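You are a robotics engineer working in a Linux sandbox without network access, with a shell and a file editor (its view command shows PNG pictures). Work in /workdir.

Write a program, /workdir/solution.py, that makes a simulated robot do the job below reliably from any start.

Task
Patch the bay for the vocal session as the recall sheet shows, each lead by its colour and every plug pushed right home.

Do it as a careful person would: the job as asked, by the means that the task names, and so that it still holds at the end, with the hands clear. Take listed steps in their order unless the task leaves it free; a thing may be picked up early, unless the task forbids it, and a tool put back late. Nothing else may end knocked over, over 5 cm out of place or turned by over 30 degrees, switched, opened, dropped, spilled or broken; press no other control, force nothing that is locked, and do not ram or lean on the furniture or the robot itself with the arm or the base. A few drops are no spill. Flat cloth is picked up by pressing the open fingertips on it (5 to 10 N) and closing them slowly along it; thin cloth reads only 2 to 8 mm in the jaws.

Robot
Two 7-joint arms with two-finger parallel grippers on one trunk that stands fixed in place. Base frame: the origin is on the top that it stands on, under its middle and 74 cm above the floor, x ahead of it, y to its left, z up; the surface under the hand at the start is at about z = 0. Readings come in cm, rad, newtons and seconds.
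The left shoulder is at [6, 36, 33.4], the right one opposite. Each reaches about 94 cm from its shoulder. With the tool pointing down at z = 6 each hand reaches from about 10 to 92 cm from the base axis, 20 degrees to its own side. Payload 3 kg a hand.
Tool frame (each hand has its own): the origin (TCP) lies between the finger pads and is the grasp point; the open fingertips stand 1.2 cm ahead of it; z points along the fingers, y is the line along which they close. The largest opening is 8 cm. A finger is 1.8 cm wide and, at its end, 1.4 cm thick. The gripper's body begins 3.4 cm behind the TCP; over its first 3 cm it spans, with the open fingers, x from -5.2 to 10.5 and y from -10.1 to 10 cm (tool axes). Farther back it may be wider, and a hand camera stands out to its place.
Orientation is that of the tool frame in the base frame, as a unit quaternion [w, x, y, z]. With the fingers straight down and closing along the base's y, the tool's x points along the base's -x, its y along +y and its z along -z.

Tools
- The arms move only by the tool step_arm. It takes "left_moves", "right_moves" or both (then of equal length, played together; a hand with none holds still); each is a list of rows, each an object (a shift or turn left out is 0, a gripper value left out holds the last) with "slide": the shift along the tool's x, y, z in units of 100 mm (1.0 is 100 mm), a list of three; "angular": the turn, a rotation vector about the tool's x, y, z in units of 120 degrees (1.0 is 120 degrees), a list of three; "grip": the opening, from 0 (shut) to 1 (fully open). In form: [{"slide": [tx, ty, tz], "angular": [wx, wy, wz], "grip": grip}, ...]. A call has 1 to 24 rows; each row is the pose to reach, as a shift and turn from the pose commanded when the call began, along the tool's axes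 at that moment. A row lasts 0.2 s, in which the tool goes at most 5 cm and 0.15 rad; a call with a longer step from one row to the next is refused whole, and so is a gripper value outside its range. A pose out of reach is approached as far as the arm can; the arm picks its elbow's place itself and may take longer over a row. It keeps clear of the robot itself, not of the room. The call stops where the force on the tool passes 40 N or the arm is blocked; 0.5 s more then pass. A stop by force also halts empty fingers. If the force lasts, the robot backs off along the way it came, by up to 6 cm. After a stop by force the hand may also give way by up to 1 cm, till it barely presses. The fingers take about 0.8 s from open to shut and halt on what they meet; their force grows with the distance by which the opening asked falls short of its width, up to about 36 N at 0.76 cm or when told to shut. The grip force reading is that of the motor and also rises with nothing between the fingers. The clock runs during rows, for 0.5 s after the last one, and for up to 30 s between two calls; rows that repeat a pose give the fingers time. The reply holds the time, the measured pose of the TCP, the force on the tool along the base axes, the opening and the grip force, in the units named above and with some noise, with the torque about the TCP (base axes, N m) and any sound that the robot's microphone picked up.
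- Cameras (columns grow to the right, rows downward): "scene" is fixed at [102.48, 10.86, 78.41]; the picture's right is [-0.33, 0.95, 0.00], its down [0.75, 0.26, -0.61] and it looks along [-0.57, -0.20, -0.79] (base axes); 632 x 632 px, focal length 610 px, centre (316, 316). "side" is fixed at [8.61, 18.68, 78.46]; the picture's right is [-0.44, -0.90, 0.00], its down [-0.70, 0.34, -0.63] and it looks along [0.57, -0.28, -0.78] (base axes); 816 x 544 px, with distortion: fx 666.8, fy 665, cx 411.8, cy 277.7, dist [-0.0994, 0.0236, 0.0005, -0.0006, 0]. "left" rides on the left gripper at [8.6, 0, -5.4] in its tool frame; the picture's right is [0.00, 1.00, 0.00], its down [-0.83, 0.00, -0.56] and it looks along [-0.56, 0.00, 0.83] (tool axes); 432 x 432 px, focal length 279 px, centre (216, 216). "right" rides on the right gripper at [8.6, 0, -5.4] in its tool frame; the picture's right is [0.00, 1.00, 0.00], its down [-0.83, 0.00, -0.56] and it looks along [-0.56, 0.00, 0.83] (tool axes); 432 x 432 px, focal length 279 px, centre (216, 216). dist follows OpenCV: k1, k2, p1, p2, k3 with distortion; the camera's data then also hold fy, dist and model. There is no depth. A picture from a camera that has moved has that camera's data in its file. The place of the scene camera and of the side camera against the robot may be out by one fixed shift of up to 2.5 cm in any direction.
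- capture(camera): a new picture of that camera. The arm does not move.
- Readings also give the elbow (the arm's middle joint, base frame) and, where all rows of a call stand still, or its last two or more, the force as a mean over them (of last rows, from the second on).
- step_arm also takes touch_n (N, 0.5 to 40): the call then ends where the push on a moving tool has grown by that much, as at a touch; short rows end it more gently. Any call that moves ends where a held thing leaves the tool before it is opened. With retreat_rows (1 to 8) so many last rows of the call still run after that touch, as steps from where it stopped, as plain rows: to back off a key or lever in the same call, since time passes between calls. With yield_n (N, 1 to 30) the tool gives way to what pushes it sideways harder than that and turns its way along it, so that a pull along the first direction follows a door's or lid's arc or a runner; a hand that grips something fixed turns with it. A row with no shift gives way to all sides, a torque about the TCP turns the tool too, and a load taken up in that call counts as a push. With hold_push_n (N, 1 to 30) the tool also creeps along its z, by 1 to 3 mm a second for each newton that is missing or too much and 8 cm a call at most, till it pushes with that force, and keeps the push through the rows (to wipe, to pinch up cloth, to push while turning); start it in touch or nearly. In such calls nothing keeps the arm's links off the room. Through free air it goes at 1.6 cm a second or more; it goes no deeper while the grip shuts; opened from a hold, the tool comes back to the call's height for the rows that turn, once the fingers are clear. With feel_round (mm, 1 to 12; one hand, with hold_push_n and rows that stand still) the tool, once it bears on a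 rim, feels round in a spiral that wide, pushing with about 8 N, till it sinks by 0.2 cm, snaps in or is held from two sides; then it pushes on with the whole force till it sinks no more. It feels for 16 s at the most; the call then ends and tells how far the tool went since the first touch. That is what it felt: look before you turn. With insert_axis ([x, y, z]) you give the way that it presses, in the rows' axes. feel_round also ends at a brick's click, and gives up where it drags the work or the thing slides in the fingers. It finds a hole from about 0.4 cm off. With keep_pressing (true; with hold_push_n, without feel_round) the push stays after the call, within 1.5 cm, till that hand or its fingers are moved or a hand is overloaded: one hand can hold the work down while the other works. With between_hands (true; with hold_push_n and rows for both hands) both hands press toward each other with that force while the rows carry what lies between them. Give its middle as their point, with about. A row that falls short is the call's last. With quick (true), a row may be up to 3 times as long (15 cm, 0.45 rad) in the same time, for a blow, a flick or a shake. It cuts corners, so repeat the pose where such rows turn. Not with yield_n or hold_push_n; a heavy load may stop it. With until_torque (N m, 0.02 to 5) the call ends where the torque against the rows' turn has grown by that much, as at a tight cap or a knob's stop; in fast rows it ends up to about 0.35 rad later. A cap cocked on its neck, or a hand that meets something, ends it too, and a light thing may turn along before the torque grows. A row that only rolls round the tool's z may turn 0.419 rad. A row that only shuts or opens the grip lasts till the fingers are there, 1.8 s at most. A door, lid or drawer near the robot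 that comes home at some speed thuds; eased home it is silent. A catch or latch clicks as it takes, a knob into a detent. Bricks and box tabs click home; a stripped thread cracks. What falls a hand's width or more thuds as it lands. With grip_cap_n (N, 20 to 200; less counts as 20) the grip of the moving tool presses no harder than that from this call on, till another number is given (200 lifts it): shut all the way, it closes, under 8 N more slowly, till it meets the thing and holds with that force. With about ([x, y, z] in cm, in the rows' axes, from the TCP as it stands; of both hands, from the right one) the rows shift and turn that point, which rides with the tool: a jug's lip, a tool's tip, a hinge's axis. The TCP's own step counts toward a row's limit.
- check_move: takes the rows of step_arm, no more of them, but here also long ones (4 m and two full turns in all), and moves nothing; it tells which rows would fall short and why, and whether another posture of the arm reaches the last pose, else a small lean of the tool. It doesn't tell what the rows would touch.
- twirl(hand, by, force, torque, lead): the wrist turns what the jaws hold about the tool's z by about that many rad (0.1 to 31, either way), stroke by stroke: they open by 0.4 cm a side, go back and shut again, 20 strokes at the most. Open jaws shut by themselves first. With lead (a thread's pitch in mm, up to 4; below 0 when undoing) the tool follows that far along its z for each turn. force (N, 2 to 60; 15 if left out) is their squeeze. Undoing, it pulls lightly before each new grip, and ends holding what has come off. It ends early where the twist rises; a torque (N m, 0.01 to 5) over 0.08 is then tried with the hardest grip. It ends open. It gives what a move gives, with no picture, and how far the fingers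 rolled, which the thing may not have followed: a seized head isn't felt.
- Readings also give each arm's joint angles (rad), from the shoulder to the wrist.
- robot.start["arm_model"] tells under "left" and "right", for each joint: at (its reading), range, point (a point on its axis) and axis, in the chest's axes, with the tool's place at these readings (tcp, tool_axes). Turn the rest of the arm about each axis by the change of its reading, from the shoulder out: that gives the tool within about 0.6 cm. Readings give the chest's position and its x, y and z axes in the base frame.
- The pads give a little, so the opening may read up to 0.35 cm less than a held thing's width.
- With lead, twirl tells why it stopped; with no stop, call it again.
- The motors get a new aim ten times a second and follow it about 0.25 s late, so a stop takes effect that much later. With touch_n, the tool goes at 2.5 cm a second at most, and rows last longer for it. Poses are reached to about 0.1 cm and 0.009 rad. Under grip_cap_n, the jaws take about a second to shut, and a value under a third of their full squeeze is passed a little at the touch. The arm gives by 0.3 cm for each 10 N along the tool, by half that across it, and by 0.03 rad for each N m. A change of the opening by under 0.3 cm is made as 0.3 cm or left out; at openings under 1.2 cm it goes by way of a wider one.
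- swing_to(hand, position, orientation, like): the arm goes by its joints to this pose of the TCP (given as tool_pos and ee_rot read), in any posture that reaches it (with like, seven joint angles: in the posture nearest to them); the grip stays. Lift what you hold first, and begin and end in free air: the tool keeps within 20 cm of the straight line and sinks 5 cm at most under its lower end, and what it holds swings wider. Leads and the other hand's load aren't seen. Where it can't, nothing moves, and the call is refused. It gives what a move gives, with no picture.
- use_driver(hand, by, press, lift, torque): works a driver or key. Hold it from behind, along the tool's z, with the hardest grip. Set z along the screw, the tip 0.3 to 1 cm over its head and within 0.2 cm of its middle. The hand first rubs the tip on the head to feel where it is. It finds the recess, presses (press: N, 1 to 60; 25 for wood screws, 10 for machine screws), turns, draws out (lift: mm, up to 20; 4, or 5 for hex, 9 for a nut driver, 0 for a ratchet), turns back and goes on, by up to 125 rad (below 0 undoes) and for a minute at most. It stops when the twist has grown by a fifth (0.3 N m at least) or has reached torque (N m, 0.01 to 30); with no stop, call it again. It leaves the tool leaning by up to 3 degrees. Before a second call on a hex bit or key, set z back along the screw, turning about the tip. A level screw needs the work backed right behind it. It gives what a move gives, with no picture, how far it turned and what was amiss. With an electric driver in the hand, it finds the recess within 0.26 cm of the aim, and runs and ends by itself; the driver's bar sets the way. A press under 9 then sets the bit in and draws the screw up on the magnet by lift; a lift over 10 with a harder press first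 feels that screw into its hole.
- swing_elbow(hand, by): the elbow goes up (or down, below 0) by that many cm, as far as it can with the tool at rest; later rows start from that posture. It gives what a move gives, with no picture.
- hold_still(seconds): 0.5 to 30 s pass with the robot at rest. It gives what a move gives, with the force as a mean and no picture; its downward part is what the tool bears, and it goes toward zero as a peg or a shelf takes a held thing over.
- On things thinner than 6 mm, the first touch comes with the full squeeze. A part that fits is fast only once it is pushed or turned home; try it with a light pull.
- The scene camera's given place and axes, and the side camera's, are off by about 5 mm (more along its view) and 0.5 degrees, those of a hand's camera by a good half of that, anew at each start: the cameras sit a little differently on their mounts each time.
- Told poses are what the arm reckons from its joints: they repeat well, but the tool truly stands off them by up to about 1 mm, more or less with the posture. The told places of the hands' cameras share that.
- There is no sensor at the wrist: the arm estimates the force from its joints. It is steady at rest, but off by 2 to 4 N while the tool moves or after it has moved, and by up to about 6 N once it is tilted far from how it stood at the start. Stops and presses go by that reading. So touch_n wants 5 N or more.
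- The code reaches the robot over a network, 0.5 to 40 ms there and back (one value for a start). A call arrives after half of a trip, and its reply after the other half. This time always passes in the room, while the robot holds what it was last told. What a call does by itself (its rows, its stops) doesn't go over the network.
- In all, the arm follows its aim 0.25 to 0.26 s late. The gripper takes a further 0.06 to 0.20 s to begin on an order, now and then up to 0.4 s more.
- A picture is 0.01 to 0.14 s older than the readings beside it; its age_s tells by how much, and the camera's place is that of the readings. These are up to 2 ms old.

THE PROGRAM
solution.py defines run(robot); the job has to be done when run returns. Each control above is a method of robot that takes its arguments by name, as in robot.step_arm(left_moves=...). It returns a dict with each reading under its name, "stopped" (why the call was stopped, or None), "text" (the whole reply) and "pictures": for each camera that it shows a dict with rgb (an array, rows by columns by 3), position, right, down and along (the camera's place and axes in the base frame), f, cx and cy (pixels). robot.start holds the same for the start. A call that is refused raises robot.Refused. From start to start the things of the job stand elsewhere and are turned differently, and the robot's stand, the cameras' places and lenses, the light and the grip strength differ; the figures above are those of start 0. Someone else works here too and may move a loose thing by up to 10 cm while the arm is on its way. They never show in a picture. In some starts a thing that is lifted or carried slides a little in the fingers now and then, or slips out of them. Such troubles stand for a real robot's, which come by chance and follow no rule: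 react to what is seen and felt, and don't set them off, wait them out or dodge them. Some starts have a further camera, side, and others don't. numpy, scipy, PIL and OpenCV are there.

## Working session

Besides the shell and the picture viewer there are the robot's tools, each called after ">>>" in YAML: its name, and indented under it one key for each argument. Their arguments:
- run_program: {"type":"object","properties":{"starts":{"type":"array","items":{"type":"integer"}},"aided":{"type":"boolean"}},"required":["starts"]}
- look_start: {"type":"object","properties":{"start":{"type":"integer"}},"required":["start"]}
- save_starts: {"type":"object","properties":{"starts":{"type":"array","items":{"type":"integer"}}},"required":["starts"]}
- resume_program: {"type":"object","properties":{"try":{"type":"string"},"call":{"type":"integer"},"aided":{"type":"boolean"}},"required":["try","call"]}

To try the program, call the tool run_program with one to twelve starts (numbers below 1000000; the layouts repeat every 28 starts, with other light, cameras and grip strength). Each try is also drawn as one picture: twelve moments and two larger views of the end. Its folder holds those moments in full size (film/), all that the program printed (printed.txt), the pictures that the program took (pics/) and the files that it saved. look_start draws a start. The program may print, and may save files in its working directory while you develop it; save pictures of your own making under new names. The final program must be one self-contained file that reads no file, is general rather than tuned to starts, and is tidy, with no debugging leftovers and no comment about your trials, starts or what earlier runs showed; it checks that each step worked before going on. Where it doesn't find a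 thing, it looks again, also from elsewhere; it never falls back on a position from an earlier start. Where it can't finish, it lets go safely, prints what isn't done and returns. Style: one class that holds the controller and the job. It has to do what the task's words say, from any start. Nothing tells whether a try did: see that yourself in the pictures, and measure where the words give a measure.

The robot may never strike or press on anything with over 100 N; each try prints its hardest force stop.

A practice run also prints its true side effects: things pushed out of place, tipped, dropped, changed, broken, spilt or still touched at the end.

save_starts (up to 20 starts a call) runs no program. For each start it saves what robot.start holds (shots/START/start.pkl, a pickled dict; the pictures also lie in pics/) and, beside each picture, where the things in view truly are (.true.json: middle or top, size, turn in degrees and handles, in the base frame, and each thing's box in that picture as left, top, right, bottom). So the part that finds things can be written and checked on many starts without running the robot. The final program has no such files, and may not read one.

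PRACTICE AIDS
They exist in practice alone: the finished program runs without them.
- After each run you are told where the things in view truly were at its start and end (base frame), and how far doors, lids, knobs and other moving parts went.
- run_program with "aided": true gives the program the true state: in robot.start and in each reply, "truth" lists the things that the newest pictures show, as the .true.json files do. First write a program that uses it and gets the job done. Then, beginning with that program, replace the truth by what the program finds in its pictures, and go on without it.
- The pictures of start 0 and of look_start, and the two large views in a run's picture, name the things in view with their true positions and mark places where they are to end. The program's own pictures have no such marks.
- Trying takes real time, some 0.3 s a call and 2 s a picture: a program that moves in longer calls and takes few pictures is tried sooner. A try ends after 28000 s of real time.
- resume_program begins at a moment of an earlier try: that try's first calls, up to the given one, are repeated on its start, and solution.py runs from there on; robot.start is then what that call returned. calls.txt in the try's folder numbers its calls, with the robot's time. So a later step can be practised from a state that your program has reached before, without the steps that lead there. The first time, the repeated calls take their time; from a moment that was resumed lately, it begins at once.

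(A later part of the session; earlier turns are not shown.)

```bash
cd /workdir; cat > tmp/top.py <<'E'
import pickle, json, numpy as np, cv2, glob
def proj(p,P):
    d=P-np.array(p['position']); x=d@p['right']; y=d@p['down']; z=d@p['along']
    x=x/z;y=y/z
    if 'dist' in p:
        k1,k2,p1,p2,k3=p['dist']; r2=x*x+y*y; k=1+k1*r2+k2*r2**2+k3*r2**3
        x,y=x*k+2*p1*x*y+p2*(r2+2*x*x),y*k+p1*(r2+2*y*y)+2*p2*x*y
    return p['f']*x+p['cx'],p.get('fy',p['f'])*y+p['cy']
ims=[]
for i in range(28):
    s=pickle.load(open(f'shots/{i}/start.pkl','rb'))
    print(i,list(s['pictures']),s['left_tool_pos'],s['right_tool_pos'],s['chest position'],s['pictures']['scene']['position'],s['pictures']['left']['f'],s['pictures']['right']['f'], 'dist' in s['pictures']['left'])
    X,Y=np.meshgrid(np.arange(95,15,-1/5),np.arange(-42,22,1/5))
    P=np.stack([X,Y,X*0+0.7],-1)
    p=s['pictures']['scene']
    u,v=proj(p,P)
    im=cv2.remap(p['rgb'],u.astype('f4'),v.astype('f4'),cv2.INTER_CUBIC)
    cv2.putText(im,str(i),(5,25),0,0.8,(255,255,0),2)
    ims.append(im)
for g in range(2):
    L=ims[g*16:g*16+16]
    while len(L)<16:L.append(L[0]*0)
    cv2.imwrite(f'tmp/top{g}.png',np.vstack([np.hstack(L[r*4:r*4+4]) for r in range(4)])[:,:,::-1])
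names=set()
for f in glob.glob('shots/*/pics/*.true.json'):
    for t in json.load(open(f))['things']: names.add(t['name'])
print(names)
E
python3 tmp/top.py
```

```text
0 ['scene', 'right', 'left', 'side'] [66.03, 16.36, 31.59] [55.65, -34.9, 29.27] [-0.0, -0.02, 33.39] [102.48  10.86  78.41] 278.8 278.8 False
1 ['scene', 'right', 'left', 'side'] [53.82, 5.54, 34.15] [41.08, -34.14, 27.88] [0.0, 0.0, 33.41] [103.47  22.14  75.42] 278.8 278.8 False
2 ['scene', 'right', 'left', 'side'] [59.19, 11.34, 36.03] [53.4, -29.88, 31.93] [-0.01, 0.0, 33.41] [118.59  10.05  60.8 ] 278.8 278.8 False
3 ['scene', 'right', 'left', 'side'] [55.27, 4.1, 33.93] [45.8, -31.03, 25.78] [0.02, -0.0, 33.38] [ 0.4  -0.2  77.21] 278.8 278.8 False
4 ['scene', 'right', 'left', 'side'] [55.49, 7.36, 36.18] [47.95, -31.44, 26.04] [0.0, 0.0, 33.39] [112.49  19.01  68.  ] 278.8 278.8 False
5 ['scene', 'right', 'left', 'side'] [58.26, 12.95, 32.83] [55.19, -37.63, 26.58] [0.0, -0.03, 33.4] [ 3.5   4.83 80.38] 278.8 278.8 False
6 ['scene', 'right', 'left', 'side'] [56.34, 18.46, 27.61] [52.5, -29.65, 35.41] [0.01, 0.0, 33.4] [102.82  23.63  76.42] 278.8 278.8 False
7 ['scene', 'right', 'left', 'side'] [58.83, 18.33, 32.61] [45.86, -28.09, 25.94] [0.02, -0.01, 33.39] [ 8.37 10.68 81.78] 278.8 278.8 False
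8 ['scene', 'right', 'left', 'side'] [53.69, 12.91, 31.0] [50.52, -33.81, 32.94] [0.01, -0.0, 33.42] [128.77  46.14  83.34] 278.8 278.8 False
9 ['scene', 'right', 'left', 'side'] [55.32, 8.6, 29.07] [47.27, -33.25, 35.78] [-0.02, 0.0, 33.39] [-8.69 14.9  66.55] 278.8 278.8 False
10 ['scene', 'right', 'left', 'side'] [67.44, 16.68, 32.04] [55.7, -33.0, 28.39] [-0.01, 0.0, 33.4] [ 1.42 25.53 71.95] 278.8 278.8 False
11 ['scene', 'right', 'left', 'side'] [57.05, 9.76, 33.33] [49.36, -37.08, 33.34] [0.01, 0.0, 33.4] [106.71   8.49  77.91] 278.8 278.8 False
12 ['scene', 'right', 'left', 'side'] [54.12, 14.43, 26.31] [57.02, -37.14, 29.27] [0.02, -0.0, 33.41] [125.42  26.67  96.37] 278.8 278.8 False
13 ['scene', 'right', 'left', 'side'] [56.44, 10.92, 32.42] [57.44, -38.88, 35.08] [0.01, 0.0, 33.39] [110.08  25.39  70.42] 278.8 278.8 False
14 ['scene', 'right', 'left', 'side'] [53.4, 12.64, 33.16] [48.66, -29.32, 35.49] [-0.0, -0.0, 33.4] [97.89 41.12 68.65] 278.8 278.8 False
15 ['scene', 'right', 'left', 'side'] [65.16, 13.39, 27.52] [55.36, -38.31, 27.5] [-0.01, 0.01, 33.41] [-3.43 22.95 63.61] 278.8 278.8 False
16 ['scene', 'right', 'left', 'side'] [62.24, 14.54, 32.93] [45.75, -27.33, 32.39] [0.01, -0.0, 33.4] [-7.02 13.44 68.58] 278.8 278.8 False
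17 ['scene', 'right', 'left', 'side'] [67.97, 15.03, 35.4] [47.76, -30.57, 32.38] [-0.01, 0.0, 33.4] [117.41   8.28  62.84] 278.8 278.8 False
18 ['scene', 'right', 'left', 'side'] [63.13, 17.02, 28.37] [45.87, -33.33, 32.55] [-0.0, -0.03, 33.4] [-19.28  24.01 103.98] 278.8 278.8 False
19 ['scene', 'right', 'left', 'side'] [63.84, 15.94, 30.85] [46.41, -31.36, 32.61] [0.01, 0.01, 33.38] [-5.42 16.04 69.04] 278.8 278.8 False
20 ['scene', 'right', 'left', 'side'] [64.19, 16.99, 36.06] [58.78, -36.9, 35.88] [-0.01, -0.02, 33.38] [ 0.19  5.94 79.72] 278.8 278.8 False
21 ['scene', 'right', 'left', 'side'] [65.13, 15.41, 33.69] [54.37, -42.59, 32.07] [-0.01, 0.01, 33.41] [ 8.69  5.8  81.21] 278.8 278.8 False
22 ['scene', 'right', 'left', 'side'] [55.4, 17.92, 31.08] [44.9, -30.65, 33.73] [0.01, -0.01, 33.42] [108.92  28.17  65.19] 278.8 278.8 False
23 ['scene', 'right', 'left', 'side'] [61.64, 16.79, 29.69] [54.73, -27.6, 34.99] [-0.0, -0.01, 33.4] [115.01  13.01  60.7 ] 278.8 278.8 False
24 ['scene', 'right', 'left', 'side'] [64.7, 22.7, 31.76] [52.13, -31.01, 26.33] [0.01, -0.01, 33.39] [104.77  16.78  73.55] 278.8 278.8 False
25 ['scene', 'right', 'left', 'side'] [50.73, 19.16, 32.16] [60.62, -27.98, 29.75] [-0.02, 0.01, 33.39] [110.46  28.85  67.78] 278.8 278.8 False
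26 ['scene', 'right', 'left', 'side'] [54.4, 12.93, 26.68] [55.81, -31.25, 29.03] [0.0, -0.01, 33.41] [ 7.08 18.77 79.08] 278.8 278.8 False
27 ['scene', 'right', 'left', 'side'] [57.84, 15.03, 29.24] [45.41, -31.61, 26.34] [-0.01, -0.0, 33.39] [-4.1   8.76 72.58] 278.8 278.8 False
{'red jack lead', 'yellow jack lead', 'orange jack lead', 'purple jack plug', 'green jack lead', 'yellow jack plug', 'red jack plug', 'white jack lead', 'purple jack lead', 'orange jack plug', 'green jack plug'}
```

View /workdir/tmp/top0.png

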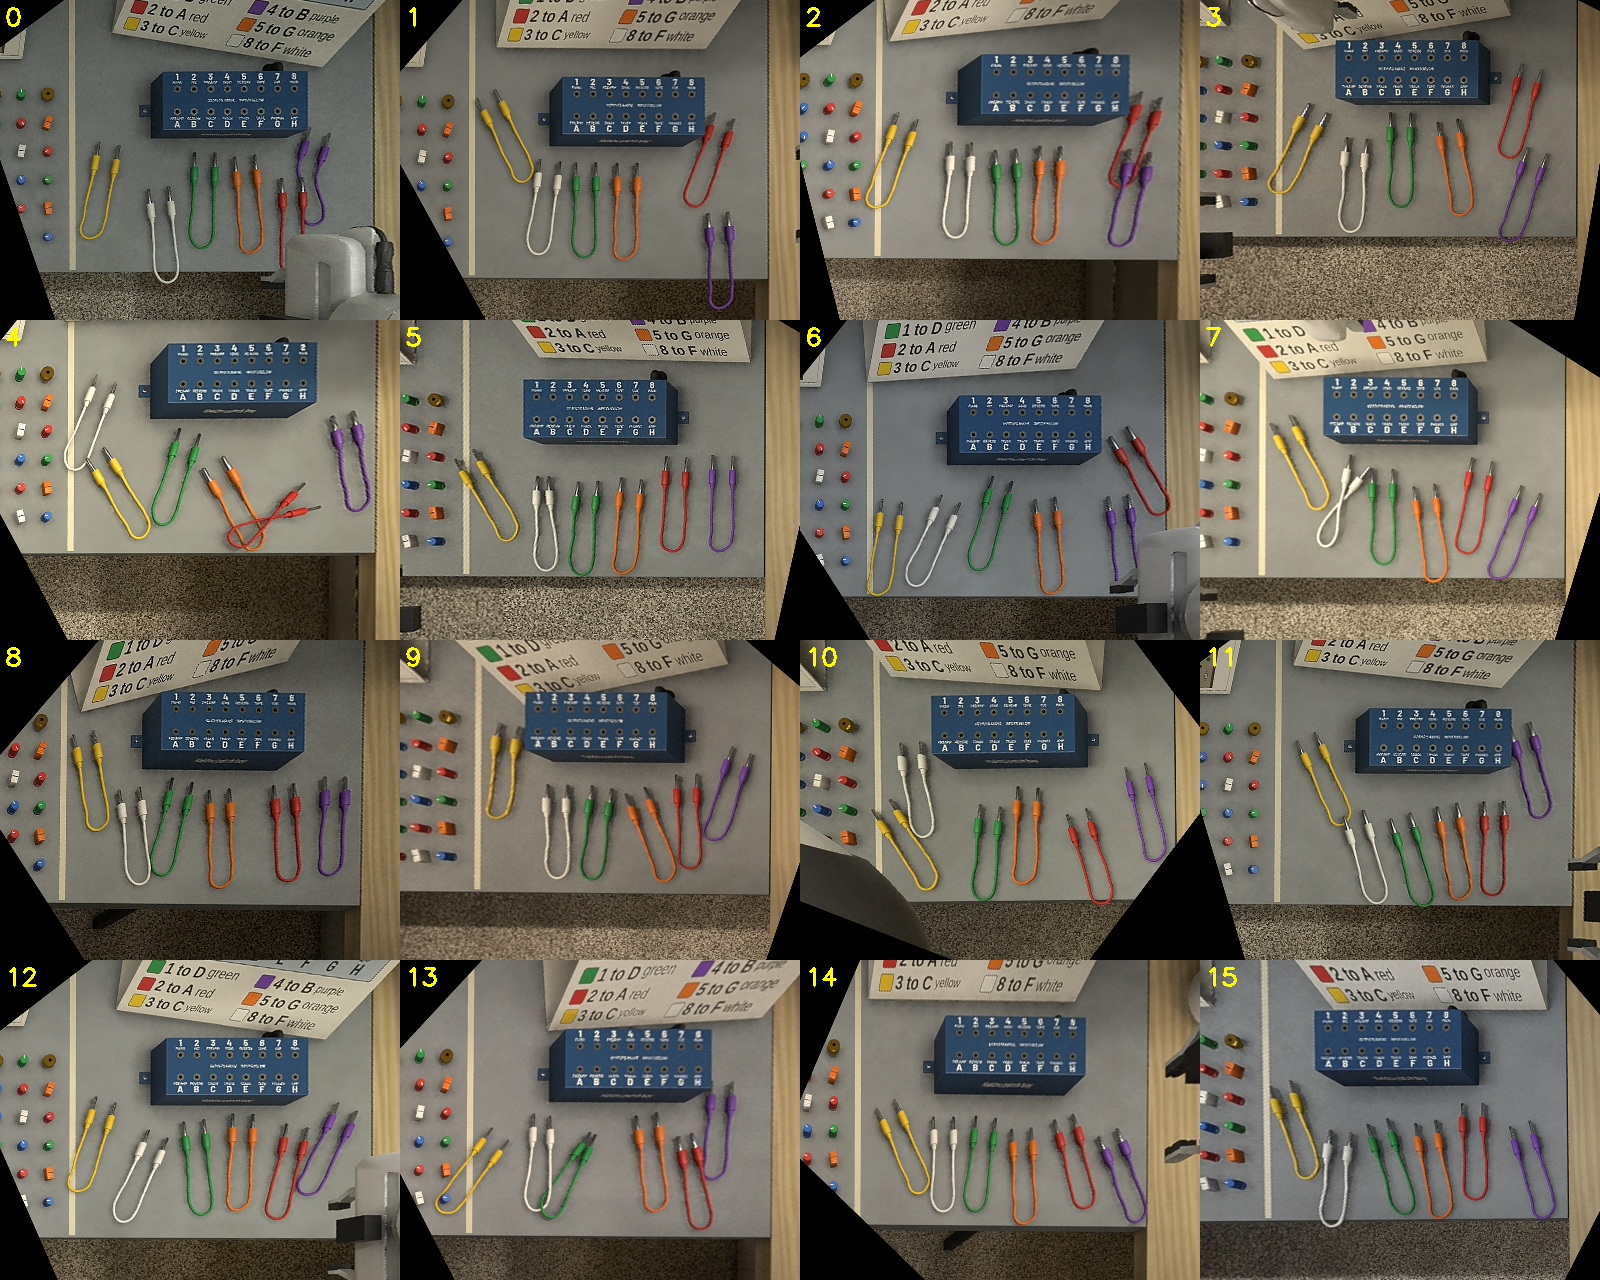

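View /workdir/tmp/top1.png

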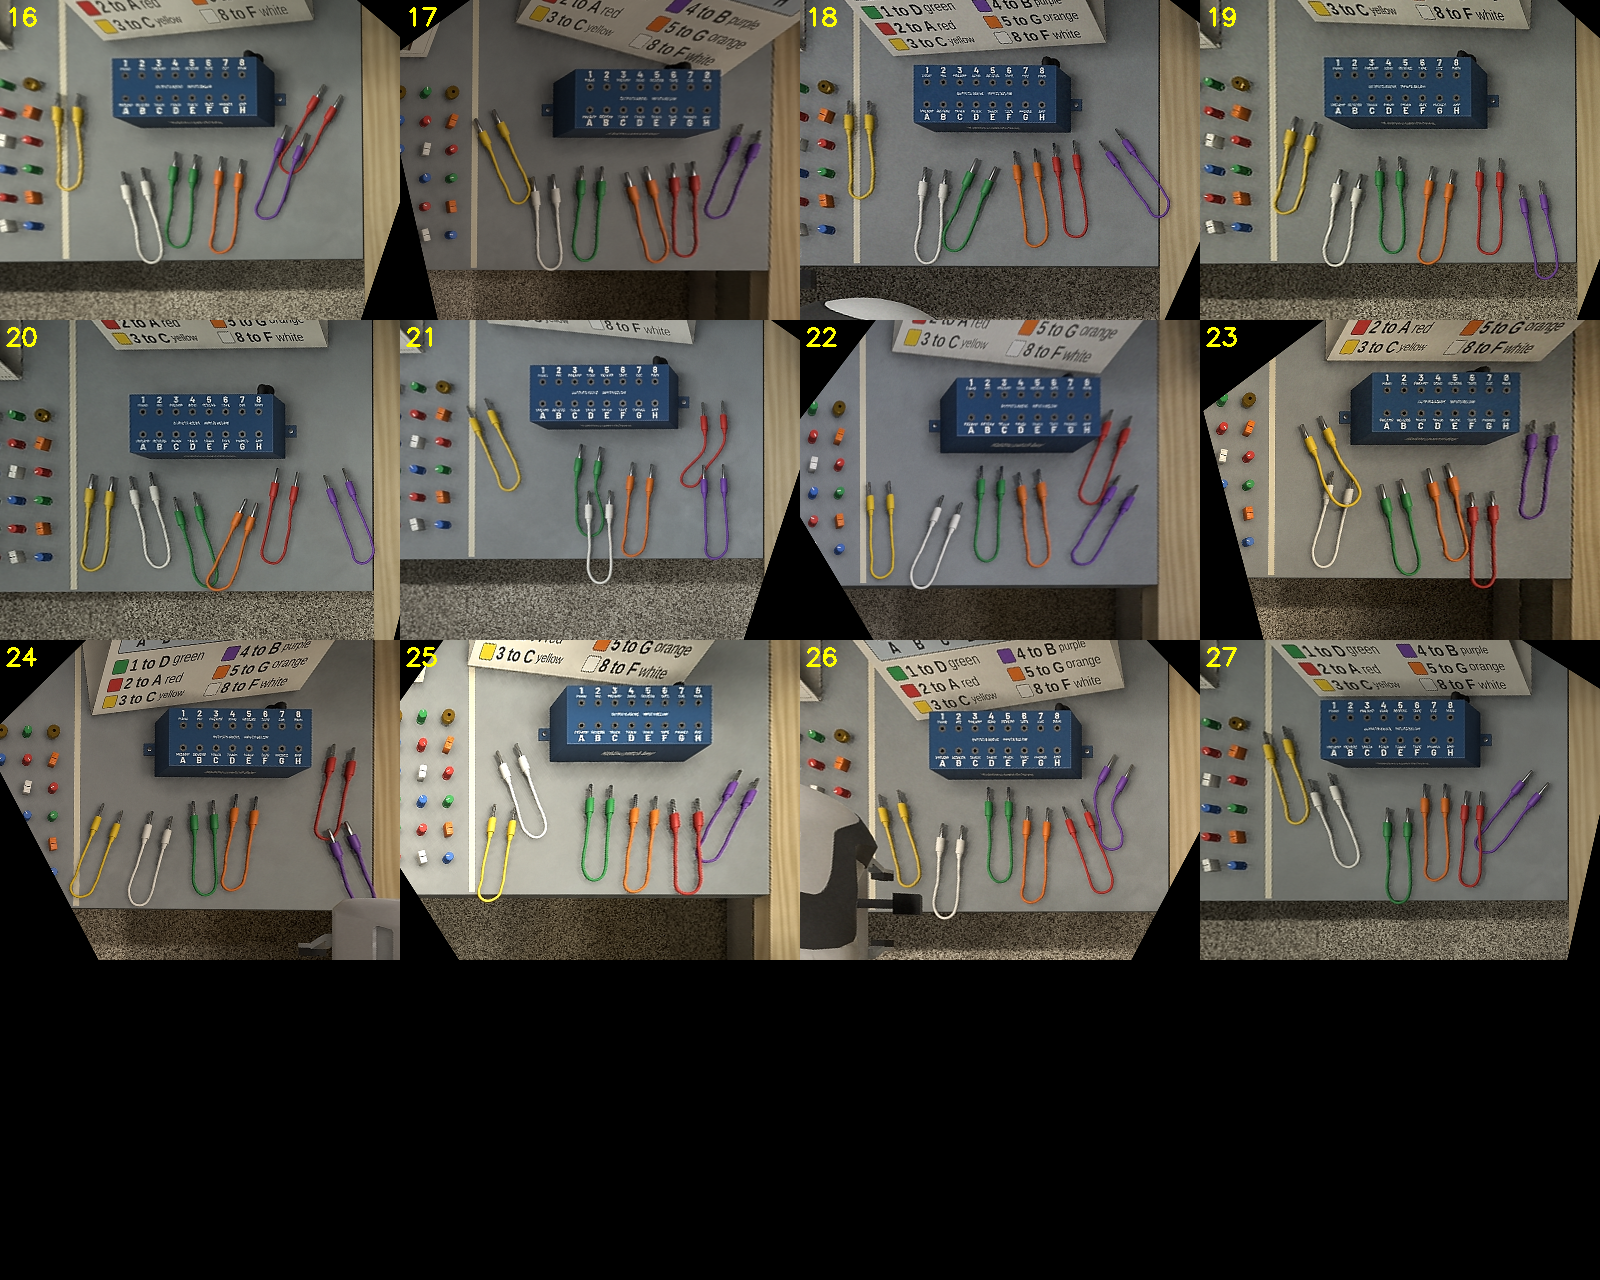

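```bash
cd /workdir; mkdir -p dev; cat > dev/base.py <<'E'
import numpy as np, cv2, pickle, time, json
from scipy.spatial.transform import Rotation as Rot
np.set_printoptions(precision=2, suppress=True, linewidth=160)
def unit(v):
    v=np.asarray(v,float); return v/np.linalg.norm(v)
def q2R(q): return Rot.from_quat([q[1],q[2],q[3],q[0]]).as_matrix()
def R2q(R):
    x,y,z,w=Rot.from_matrix(R).as_quat(); return [float(w),float(x),float(y),float(z)]
def rot(axis,deg): return Rot.from_rotvec(unit(axis)*np.radians(deg)).as_matrix()
def frame(z,x):
    z=unit(z); x=unit(np.asarray(x,float)-z*(z@np.asarray(x,float))); return np.stack([x,np.cross(z,x),z],1)
UP=np.array([0,0,1.])
class B:
    def __init__(s,robot):
        s.r=robot; s.last=robot.start; s.n=0; s.cmd={}
        for h in('left','right'): s.cmd[h]=s.pose(h)
    def pose(s,h): return np.array(s.last[h+'_tool_pos'],float), q2R(s.last[h+'_ee_rot'])
    def rep(s,h,tag=''):
        L=s.last
        print(tag,'t',L['time_s'],h,L[h+'_tool_pos'],'F',L[h+'_contact_force'],'T',L[h+'_torque'],'w',L[h+'_gripper_width'],L[h+'_grip_force'],'q',L[h+'_joint angles'],'stop',L['stopped'])
    def row(s,h,p,R,grip=None):
        p0,R0=s.cmd[h]
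        d={'slide':(R0.T@(p-p0)/10).tolist(),'angular':(Rot.from_matrix(R0.T@R).as_rotvec()/np.radians(120)).tolist()}
        if grip is not None: d['grip']=float(grip/8)
        return d
    def move(s,h,p=None,R=None,grip=None,step=4.,astep=0.13,hold=0,**kw):
        p0,R0=s.cmd[h]
        p=p0 if p is None else np.asarray(p,float); R=R0 if R is None else R
        w=Rot.from_matrix(R0.T@R).as_rotvec()
        n=int(max(1,np.ceil(np.linalg.norm(p-p0)/step),np.ceil(np.linalg.norm(w)/astep)))
        P=[(p0+(p-p0)*k/n,R0@Rot.from_rotvec(w*k/n).as_matrix()) for k in range(1,n+1)]+[(p,R)]*hold
        while P:
            c,P=P[:20],P[20:]
            s.last=s.r.step_arm(**{h+'_moves':[s.row(h,a,b,grip) for a,b in c]},**kw)
            if s.last['stopped'] or 'hold_push_n' in kw:
                s.cmd[h]=s.pose(h); break
            s.cmd[h]=c[-1]
            if np.linalg.norm(s.pose(h)[0]-c[-1][0])>1.5: s.cmd[h]=s.pose(h); print('fell short')
        return s.last
    def swing(s,h,p,R,like=None):
        kw={} if like is None else {'like':[float(x) for x in like]}
        s.last=s.r.swing_to(hand=h,position=[float(x) for x in p],orientation=R2q(R),**kw)
        s.cmd[h]=(np.asarray(p,float),R) if not s.last['stopped'] else s.pose(h)
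    def cap(s,c,tag=''):
        o=s.r.capture(camera=c); s.last={**s.last,**o}
        pickle.dump(o,open(f'c{s.n:03d}_{c}{tag}.pkl','wb')); s.n+=1
        return o
    def plugs(s,col):
        return [t for t in s.truth() if t['name']==col+' jack plug']
    def truth(s):
        t=s.last.get('truth'); return t['things'] if isinstance(t,dict) else t
E
cat > dev/e1.py <<'E'
def run(robot):
    b=B(robot)
    print(robot.start.get('truth'))
    t=time.time()
    D=frame([0,0,-1],[-1,0,0])
    b.move('right',[30,-40,40],D); b.rep('right'); print(b.last['text'], list(b.last), list(b.last['pictures']), time.time()-t)
    print(b.last.get('truth'))
    def camat(h,pos,along,xdir):
        a=unit(along); F=frame(a,xdir)
        R=F@rot([0,1,0],34.2)
        b.move(h,np.array(pos)-R@np.array([8.6,0,-5.4]),R); b.rep(h)
    camat('left',[52,0,35],[0,0,-1],[-1,0,0]); b.cap('left')
    camat('left',[55,-8,16],[0,0,-1],[-1,0,0]); b.cap('left'); b.cap('scene'); b.cap('side')
    camat('left',[52,-12,28],[0,-0.3,-1],[-1,0,0]); b.cap('left')
    print(b.last['text'])
    b.move('left',[55,10,30],D)
    b.move('right',[50,-25,40],D)
    camat('right',[55,-25,36],[0,1,0],[-1,0,0]); b.cap('right'); b.cap('scene')
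    b.move('left',[55,0,30],frame([0,0,-1],[0,1,0]),grip=1.4); b.cap('right'); b.rep('left')
    b.move('left',[55,0,30],frame([0,0,-1],[0,-1,0])); b.cap('right'); b.rep('left')
    b.move('left',[55,0,30],D); b.cap('right'); b.rep('left')
    print(time.time()-t)
E
cat dev/base.py dev/e1.py > solution.py
```

```text
(no output)
```

>>> run_program:
  starts: [0]
  aided: true

```text
start 0: the program ran to its end; ended at 27 s after 21 calls; force stops 0; side effects: none; picture: runs/003_start0/film.png
truly, at the start (base frame, cm): green jack lead middle [55.4, 0.6, 0.4]; green jack plug middle [57.2, -9.2, 0.7], turned 179.0 degrees; green jack plug middle [53.2, -9.2, 0.7], turned 179.0 degrees; red jack lead middle [37.6, 5.6, 0.4]; red jack plug middle [39.9, -4.1, 0.7], turned -178.0 degrees; red jack plug middle [36.0, -4.2, 0.7], turned -178.0 degrees; yellow jack lead middle [76.4, -1.5, 0.4]; yellow jack plug middle [76.5, -11.5, 0.7], turned 169.0 degrees; yellow jack plug middle [72.6, -10.7, 0.7], turned 169.0 degrees; purple jack lead middle [33.9, -4.1, 0.3]; purple jack plug middle [35.4, -14.2, 0.7], turned 163.0 degrees; purple jack plug middle [31.6, -13.0, 0.7], turned 163.0 degrees; orange jack lead middle [46.0, 1.2, 0.4]; orange jack plug middle [49.0, -8.3, 0.7], turned -174.0 degrees; orange jack plug middle [45.0, -8.8, 0.7], turned -174.0 degrees; white jack lead middle [62.8, 7.4, 0.4]
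truly, at the end (base frame, cm): green jack lead middle [55.4, 0.6, 0.4]; green jack plug middle [57.2, -9.2, 0.7], turned 179.0 degrees; green jack plug middle [53.2, -9.2, 0.7], turned 179.0 degrees; red jack lead middle [37.6, 5.6, 0.4]; red jack plug middle [39.9, -4.1, 0.7], turned -178.0 degrees; red jack plug middle [36.0, -4.2, 0.7], turned -178.0 degrees; yellow jack lead middle [76.4, -1.5, 0.4]; yellow jack plug middle [76.5, -11.5, 0.7], turned 169.0 degrees; yellow jack plug middle [72.6, -10.7, 0.7], turned 169.0 degrees; purple jack lead middle [33.9, -4.1, 0.3]; purple jack plug middle [35.4, -14.2, 0.7], turned 163.0 degrees; purple jack plug middle [31.6, -13.0, 0.7], turned 163.0 degrees; orange jack lead middle [46.0, 1.2, 0.4]; orange jack plug middle [49.0, -8.3, 0.7], turned -174.0 degrees; orange jack plug middle [45.0, -8.8, 0.7], turned -174.0 degrees; white jack lead middle [62.8, 7.4, 0.4]
 jack lead', 'centre': [76.4, -1.5, 0.4], 'corners': [[76.0, 3.7, 0.3], [73.2, -7.6, 0.7], [77.1, -8.3, 0.7], [79.3, 3.5, 0.3]], 'top_z': 0.7}, {'name': 'yellow jack plug', 'centre': [76.5, -11.5, 0.7], 'size': [1.4, 1.4, 6.8], 'yaw': 169.0, 'tilt': 90, 'foot_top_z': [0.0, 1.4]}, {'name': 'yellow jack plug', 'centre': [72.6, -10.7, 0.7], 'size': [1.4, 1.4, 6.8], 'yaw': 169.0, 'tilt': 90, 'foot_top_z': [0.0, 1.4]}, {'name': 'purple jack lead', 'centre': [33.9, -4.1, 0.3], 'corners': [[34.9, 1.2, 0.3], [31.7, 0.9, 0.3], [32.6, -10.0, 0.7], [36.4, -11.1, 0.7]], 'top_z': 0.7}, {'name': 'purple jack plug', 'centre': [35.4, -14.2, 0.7], 'size': [1.4, 1.4, 6.8], 'yaw': 163.0, 'tilt': 90, 'foot_top_z': [0.0, 1.4]}, {'name': 'purple jack plug', 'centre': [31.6, -13.0, 0.7], 'size': [1.4, 1.4, 6.8], 'yaw': 163.0, 'tilt': 90, 'foot_top_z': [0.0, 1.4]}, {'name': 'orange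 jack lead', 'centre': [46.0, 1.2, 0.4], 'corners': [[47.2, 6.8, 0.3], [44.0, 6.0, 0.3], [44.6, -5.6, 0.7], [48.6, -5.2, 0.7]], 'top_z': 0.7}, {'name': 'orange jack plug', 'centre': [49.0, -8.3, 0.7], 'size': [1.4, 1.4, 6.8], 'yaw': -174.0, 'tilt': 90, 'foot_top_z': [0.0, 1.4]}, {'name': 'orange jack plug', 'centre': [45.0, -8.8, 0.7], 'size': [1.4, 1.4, 6.8], 'yaw': -174.0, 'tilt': 90, 'foot_top_z': [0.0, 1.4]}, {'name': 'white jack lead', 'centre': [62.8, 7.4, 0.4], 'corners': [[63.6, 12.6, 0.2], [60.7, 12.2, 0.2], [61.5, 0.6, 0.7], [65.5, 1.1, 0.7]], 'top_z': 0.7}]
 t 4.0 left [56.08, 0.06, 25.73] F [-0.2, 1.4, -0.1] T [-0.02, 0.14, 0.15] w 8.0 0.1 q [0.367, 0.634, 0.216, 1.342, 0.183, 1.688, 0.55] stop None
 t 5.7 left [59.09, -7.96, 6.73] F [0.3, 0.7, 0.2] T [-0.06, -0.01, 0.23] w 8.0 0.1 q [0.497, 1.199, 0.206, 0.838, 0.143, 1.611, 0.59] stop None
 t 7.1 left [56.02, -14.62, 19.09] F [0.3, 0.2, 1.1] T [0.04, -0.1, -0.06] w 8.0 0.0 q [0.443, 0.937, 0.339, 1.073, 0.298, 1.491, 0.527] stop None
taken
 t 14.2 right [59.11, -15.73, 36.05] F [-0.4, 1.7, 1.0] T [-0.57, 0.06, 0.25] w 8.0 0.1 q [-0.045, 0.522, 0.042, 1.653, 1.18, 2.049, -0.698] stop None
 t 17.4 left [55.01, 0.02, 29.94] F [0.4, 0.5, 0.1] T [0.13, 0.2, 0.11] w 1.37 0.1 q [0.333, 0.218, 0.321, 1.885, -0.08, 1.051, -0.885] stop None
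 t 23.6 left [55.02, -0.03, 30.01] F [0.8, 0.9, 0.1] T [-0.02, 0.37, 0.14] w 1.37 0.1 q [1.306, 0.271, -0.73, 1.881, 0.209, 1.063, 2.066] stop None
 t 26.8 left [54.97, 0.02, 29.97] F [0.0, 0.4, 0.5] T [0.02, 0.04, 0.06] w 1.37 0.1 q [1.098, 0.234, -0.499, 1.881, 0.131, 1.059, 0.541] stop None
17.641382694244385
```

```bash
cd /workdir; ls -R runs/003_start0; cat runs/003_start0/calls.txt | cut -c1-200; cut -c1-400 runs/003_start0/printed.txt | head -30; cat > dev/mont.py <<'E'
import sys, cv2, numpy as np
def mont(files,out,cols=3,size=600):
    ims=[]
    for f in files:
        im=cv2.imread(f) if isinstance(f,str) else f
        k=size/max(im.shape[:2]); im=cv2.resize(im,None,fx=k,fy=k,interpolation=cv2.INTER_CUBIC if k>1 else cv2.INTER_AREA)
        c=np.zeros((size,size,3),'u1'); c[:im.shape[0],:im.shape[1]]=im[:size,:size]
        if isinstance(f,str): cv2.putText(c,f.split('/')[-1][:-4],(3,14),0,0.5,(0,255,255),1)
        ims.append(c)
    while len(ims)%cols: ims.append(ims[0]*0)
    cv2.imwrite(out,np.vstack([np.hstack(ims[i:i+cols]) for i in range(0,len(ims),cols)]))
if __name__=='__main__': mont(sys.argv[3:],'/workdir/tmp/m.png',int(sys.argv[1]),int(sys.argv[2]))
E
python3 dev/mont.py 3 600 $(ls runs/003_start0/pics/*.png | grep -v 000_ | grep -v scene)
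```

```text
runs/003_start0:
c000_left.pkl
c001_left.pkl
c002_scene.pkl
c003_side.pkl
c004_left.pkl
c005_right.pkl
c006_scene.pkl
c007_right.pkl
c008_right.pkl
c009_right.pkl
calls.txt
film
film.png
pics
printed.txt
solution.py

runs/003_start0/film:
00_0s.png
01_6s.png
02_6s.png
03_6s.png
04_6s.png
05_11s.png
06_11s.png
07_14s.png
08_14s.png
09_22s.png
10_22s.png
11_27s.png

runs/003_start0/pics:
000_left.json
000_left.png
000_right.json
000_right.png
000_scene.json
000_scene.png
000_side.json
000_side.png
003_left.json
003_left.png
006_left.json
006_left.png
007_scene.json
007_scene.png
008_side.json
008_side.png
010_left.json
010_left.png
015_right.json
015_right.png
016_scene.json
016_scene.png
018_right.json
018_right.png
022_right.json
022_right.png
024_right.json
024_right.png
1 2.3 s step_arm
2 4.0 s step_arm
3 4.0 s capture
4 5.7 s step_arm
5 5.7 s capture
6 5.8 s capture
7 5.8 s capture
8 7.1 s step_arm
9 7.1 s capture
10 9.2 s step_arm
11 11.1 s step_arm
12 14.2 s step_arm
13 14.2 s capture
14 14.2 s capture
15 17.4 s step_arm
16 17.4 s capture
17 21.9 s step_arm
18 23.6 s step_arm
19 23.7 s capture
20 26.8 s step_arm
21 26.8 s capture
[{'name': 'green jack lead', 'centre': [55.4, 0.6, 0.4], 'corners': [[54.0, 5.6, 0.3], [53.2, -6.0, 0.7], [57.2, -6.0, 0.7], [56.9, 5.6, 0.3]], 'top_z': 0.7}, {'name': 'green jack plug', 'centre': [57.2, -9.2, 0.7], 'size': [1.4, 1.4, 6.8], 'yaw': 179.0, 'tilt': 90, 'foot_top_z': [0.0, 1.4]}, {'name': 'green jack plug', 'centre': [53.2, -9.2, 0.7], 'size': [1.4, 1.4, 6.8], 'yaw': 179.0, 'tilt': 90
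 t 2.3 right [29.96, -39.98, 39.95] F [-0.4, 0.0, 0.1] T [0.11, 0.0, -0.07] w 8.0 0.1 q [-0.063, -1.065, -0.072, 2.726, -0.063, 1.477, -0.089] stop None
time_s: 2.3
left_tool_pos: [66.02, 16.33, 31.59]
left_ee_rot: [0.0, 0.0, 1.0, 0.0]
left_contact_force: [-0.3, 0.0, 0.4]
left_torque: [-0.03, -0.07, 0.03]
left_gripper_width: 8.0
left_grip_force: 0.0
left_joint angles: [0.237, 0.267, 0.087, 1.759, -0.026, 1.117, 0.333]
left_elbow: [21.61, 31.51, 61.7]
right_tool_pos: [29.96, -39.98, 39.95]
right_ee_rot: [0.001, 0.001, 1.0, 0.0]
right_contact_force: [-0.4, 0.0, 0.1]
right_torque: [0.11, 0.0, -0.07]
right_gripper_width: 8.0
right_grip_force: 0.1
right_joint angles: [-0.063, -1.065, -0.072, 2.726, -0.063, 1.477, -0.089]
right_elbow: [-17.61, -35.1, 55.91]
right joints allow a turn about the tool's z of: [3.316, -4.538]
chest position: [-0.0, -0.02, 33.39]
chest axes: [[1.0, -0.0001, 0.0], [0.0001, 1.0, 0.0], [0.0, 0.0, 1.0]] ['stopped', 'text', 'time_s', 'left_tool_pos', 'left_ee_rot', 'left_contact_force', 'left_torque', 'left_gripper_width', 'left_grip_force', 'left_joint angles', 'left_elbow', 'right_tool_pos', 'right_ee_rot', 'right_contact_force', 'right_torque', 'right_gripper_width', 'right_grip_force', 'right_joint angles', 'right_elbow', "
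[{'name': 'green jack lead', 'centre': [55.4, 0.6, 0.4], 'corners': [[54.0, 5.6, 0.3], [53.2, -6.0, 0.7], [57.2, -6.0, 0.7], [56.9, 5.6, 0.3]], 'top_z': 0.7}, {'name': 'green jack plug', 'centre': [57.2, -9.2, 0.7], 'size': [1.4, 1.4, 6.8], 'yaw': 179.0, 'tilt': 90, 'foot_top_z': [0.0, 1.4]}, {'name': 'green jack plug', 'centre': [53.2, -9.2, 0.7], 'size': [1.4, 1.4, 6.8], 'yaw': 179.0, 'tilt': 90
 t 4.0 left [56.08, 0.06, 25.73] F [-0.2, 1.4, -0.1] T [-0.02, 0.14, 0.15] w 8.0 0.1 q [0.367, 0.634, 0.216, 1.342, 0.183, 1.688, 0.55] stop None
 t 5.7 left [59.09, -7.96, 6.73] F [0.3, 0.7, 0.2] T [-0.06, -0.01, 0.23] w 8.0 0.1 q [0.497, 1.199, 0.206, 0.838, 0.143, 1.611, 0.59] stop None
 t 7.1 left [56.02, -14.62, 19.09] F [0.3, 0.2, 1.1] T [0.04, -0.1, -0.06] w 8.0 0.0 q [0.443, 0.937, 0.339, 1.073, 0.298, 1.491, 0.527] stop None
taken
 t 14.2 right [59.11, -15.73, 36.05] F [-0.4, 1.7, 1.0] T [-0.57, 0.06, 0.25] w 8.0 0.1 q [-0.045, 0.522, 0.042, 1.653, 1.18, 2.049, -0.698] stop None
 t 17.4 left [55.01, 0.02, 29.94] F [0.4, 0.5, 0.1] T [0.13, 0.2, 0.11] w 1.37 0.1 q [0.333, 0.218, 0.321, 1.885, -0.08, 1.051, -0.885] stop None
 t 23.6 left [55.02, -0.03, 30.01] F [0.8, 0.9, 0.1] T [-0.02, 0.37, 0.14] w 1.37 0.1 q [1.306, 0.271, -0.73, 1.881, 0.209, 1.063, 2.066] stop None
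```

View /workdir/tmp/m.png

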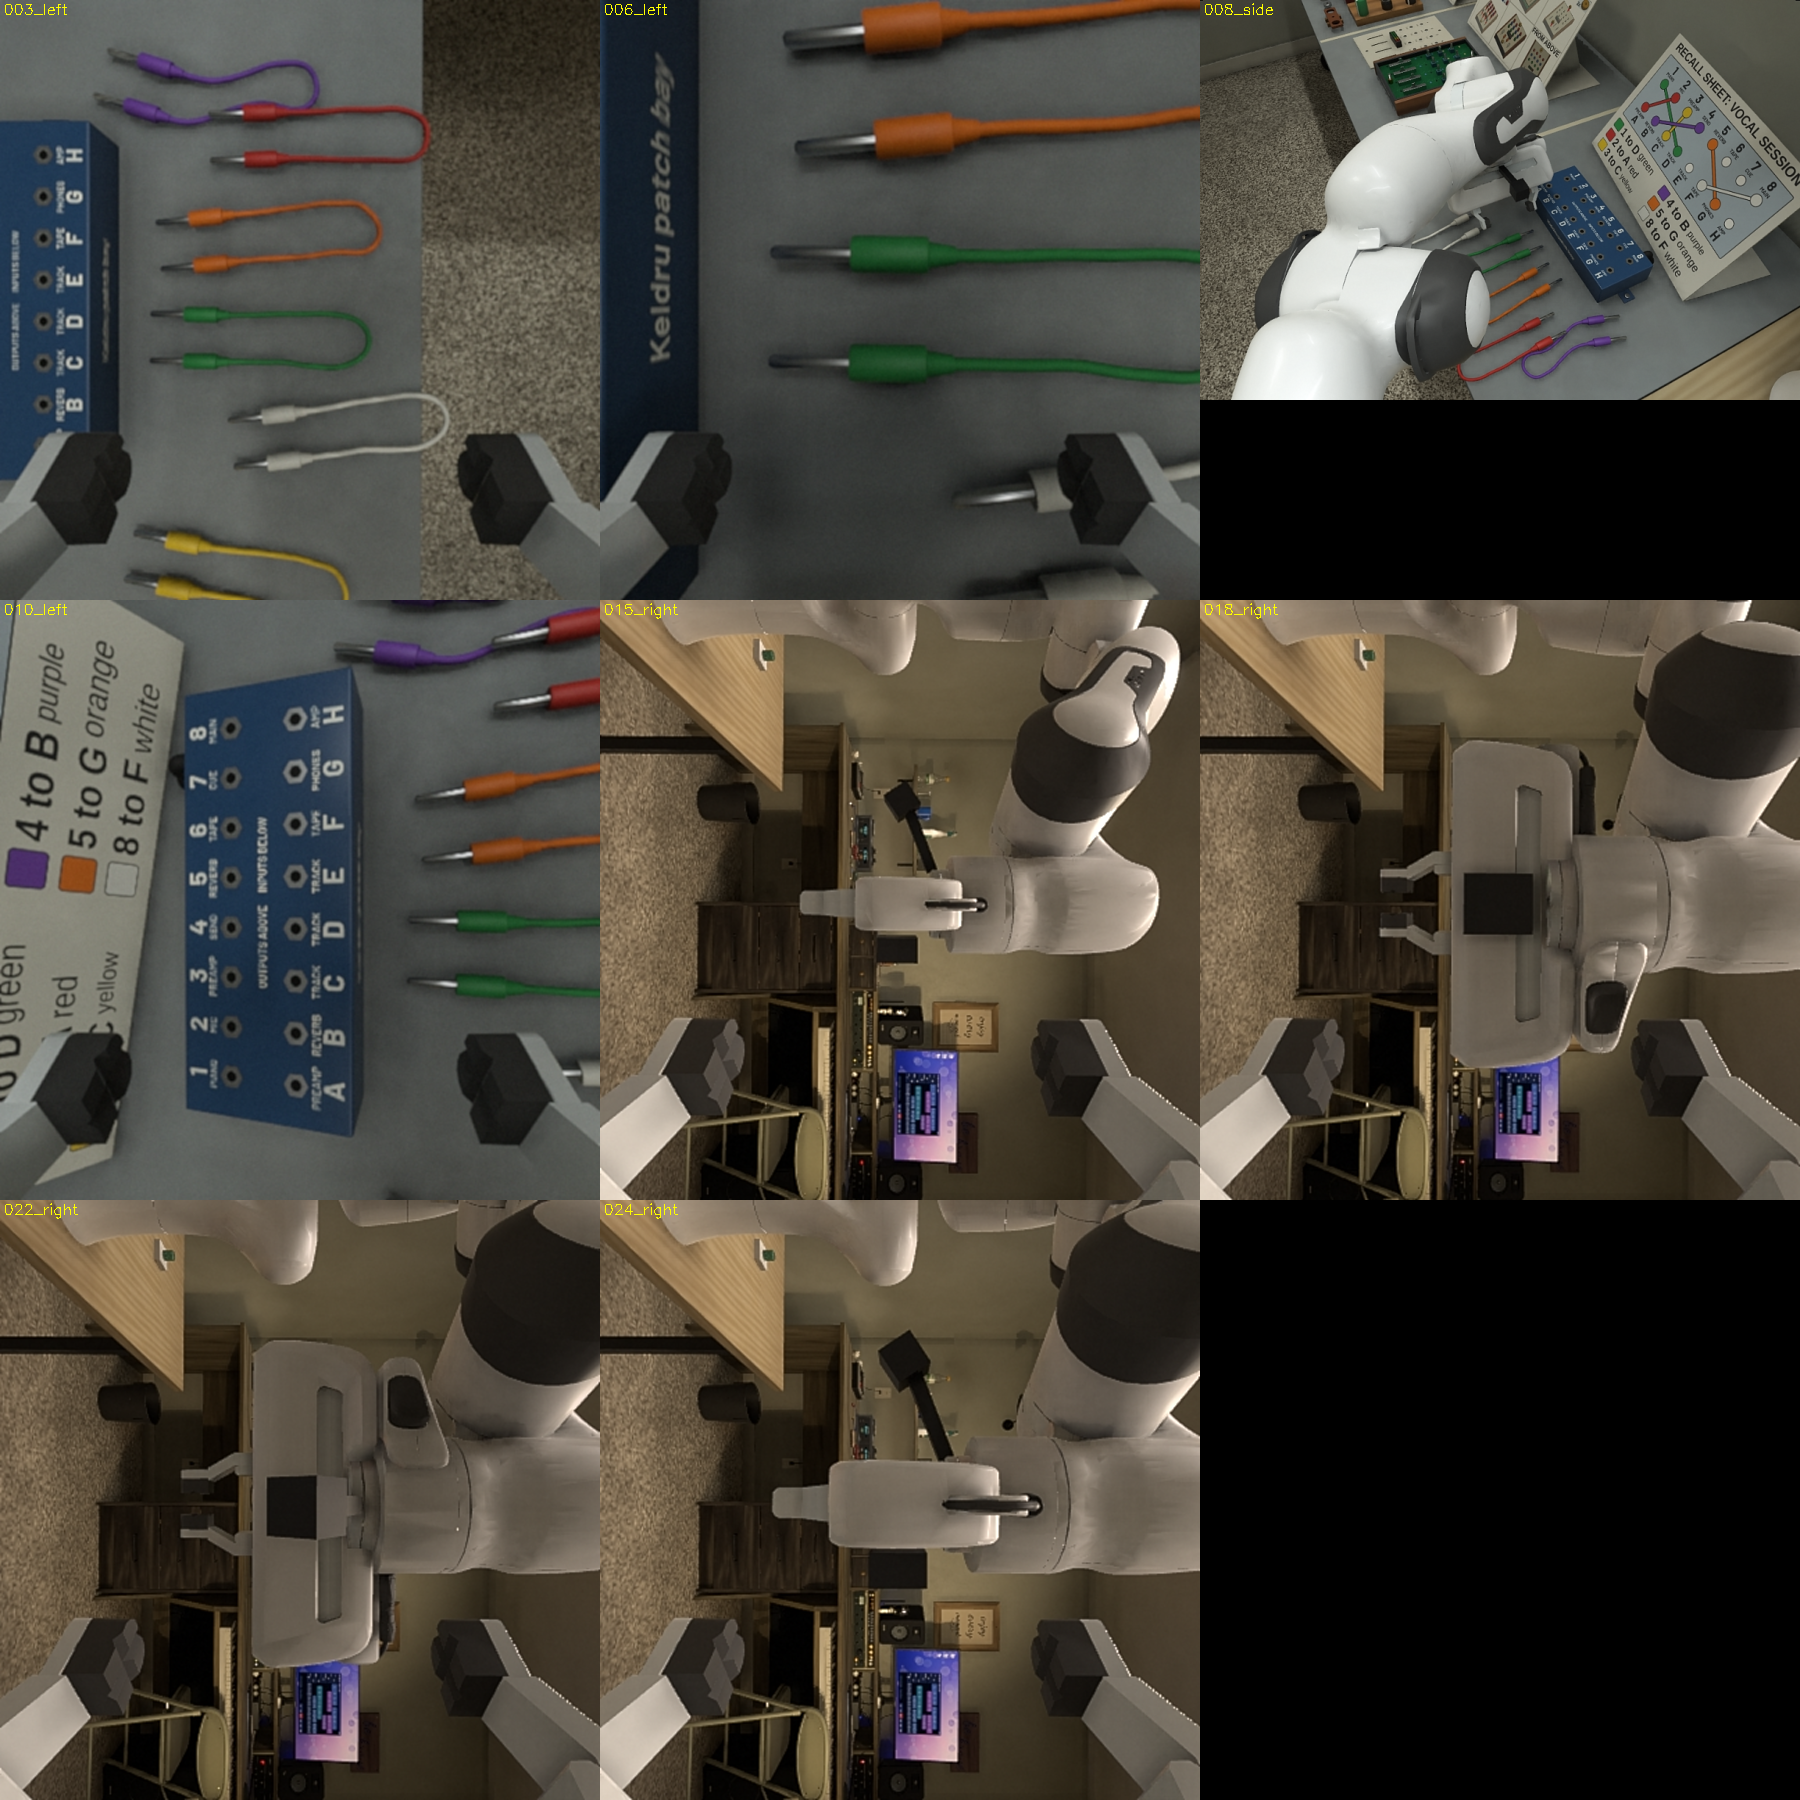

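```bash
cd /workdir; cat > dev/u.py <<'E'
import pickle, numpy as np, cv2, json, glob
from base import *
from mont import mont
def load(f):
    o=pickle.load(open(f,'rb')); return o, list(o['pictures'].values())[0]
def proj(p,P):
    d=np.asarray(P,float)-np.array(p['position']); x=d@p['right']; y=d@p['down']; z=d@p['along']
    x=x/z;y=y/z
    if 'dist' in p:
        k1,k2,p1,p2,k3=p['dist']; r2=x*x+y*y; k=1+k1*r2+k2*r2**2+k3*r2**3
        x,y=x*k+2*p1*x*y+p2*(r2+2*x*x),y*k+p1*(r2+2*y*y)+2*p2*x*y
    return np.stack([p['f']*x+p['cx']-.5,p.get('fy',p['f'])*y+p['cy']-.5],-1)
def rect(p,O,U,V,ur,vr,k,grid=1,gain=1.5):
    a,b=np.meshgrid(np.arange(ur[0],ur[1],1/k),np.arange(vr[0],vr[1],1/k))
    P=np.asarray(O,float)+a[...,None]*U+b[...,None]*V
    im=cv2.remap(p['rgb'],proj(p,P).astype('f4'),None,cv2.INTER_CUBIC)[:,:,::-1]
    im=np.clip(im*float(gain),0,255).astype('u1').copy()
    if grid:
        g=im.copy()
        for u in np.arange(np.ceil(ur[0]),ur[1],grid):
            x=int(round((u-ur[0])*k)); g[:,x]=(0,255,255); cv2.putText(im,'%d'%u,(x+1,10),0,0.35,(0,255,255));cv2.putText(g,'%d'%u,(x+1,10),0,0.35,(0,255,255))
        for v in np.arange(np.ceil(vr[0]),vr[1],grid):
            y=int(round((v-vr[0])*k)); g[y]=(0,255,255); cv2.putText(im,'%d'%v,(1,y+10),0,0.35,(0,255,255));cv2.putText(g,'%d'%v,(1,y+10),0,0.35,(0,255,255))
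        im=cv2.addWeighted(im,.7,g,.3,0)
    return im
E
cd dev; python3 -c "
from u import *
d='../runs/003_start0/'
o,p=load(d+'c009_right.pkl'); R=q2R(o['left_ee_rot']); T=o['left_tool_pos']
a=rect(p,T,R[:,0],R[:,2],(-8,12),(-16,4),40,gain=2)
o,p=load(d+'c007_right.pkl'); R=q2R(o['left_ee_rot']); T=o['left_tool_pos']
b=rect(p,T,R[:,1],R[:,2],(-8,12),(-16,4),40,gain=2)
o,p=load(d+'c001_left.pkl')
c=rect(p,[53.2,-9.2,0.7],np.array([0,1,0]),np.array([1,0,0]),(-5,5),(-3,7),80,gain=2)
o,p=load(d+'c004_left.pkl')
e=rect(p,[0,0,4.5],np.array([0,1,0]),np.array([1,0,0]),(-35,-3),(35,67),25,gain=2)
mont([a,b,c,e],'../tmp/m.png',2,800)
"
```

```text
Traceback (most recent call last):
  File "<string>", line 4, in <module>
    o,p=load(d+'c009_right.pkl'); R=q2R(o['left_ee_rot']); T=o['left_tool_pos']
                                        ~^^^^^^^^^^^^^^^
KeyError: 'left_ee_rot'
```

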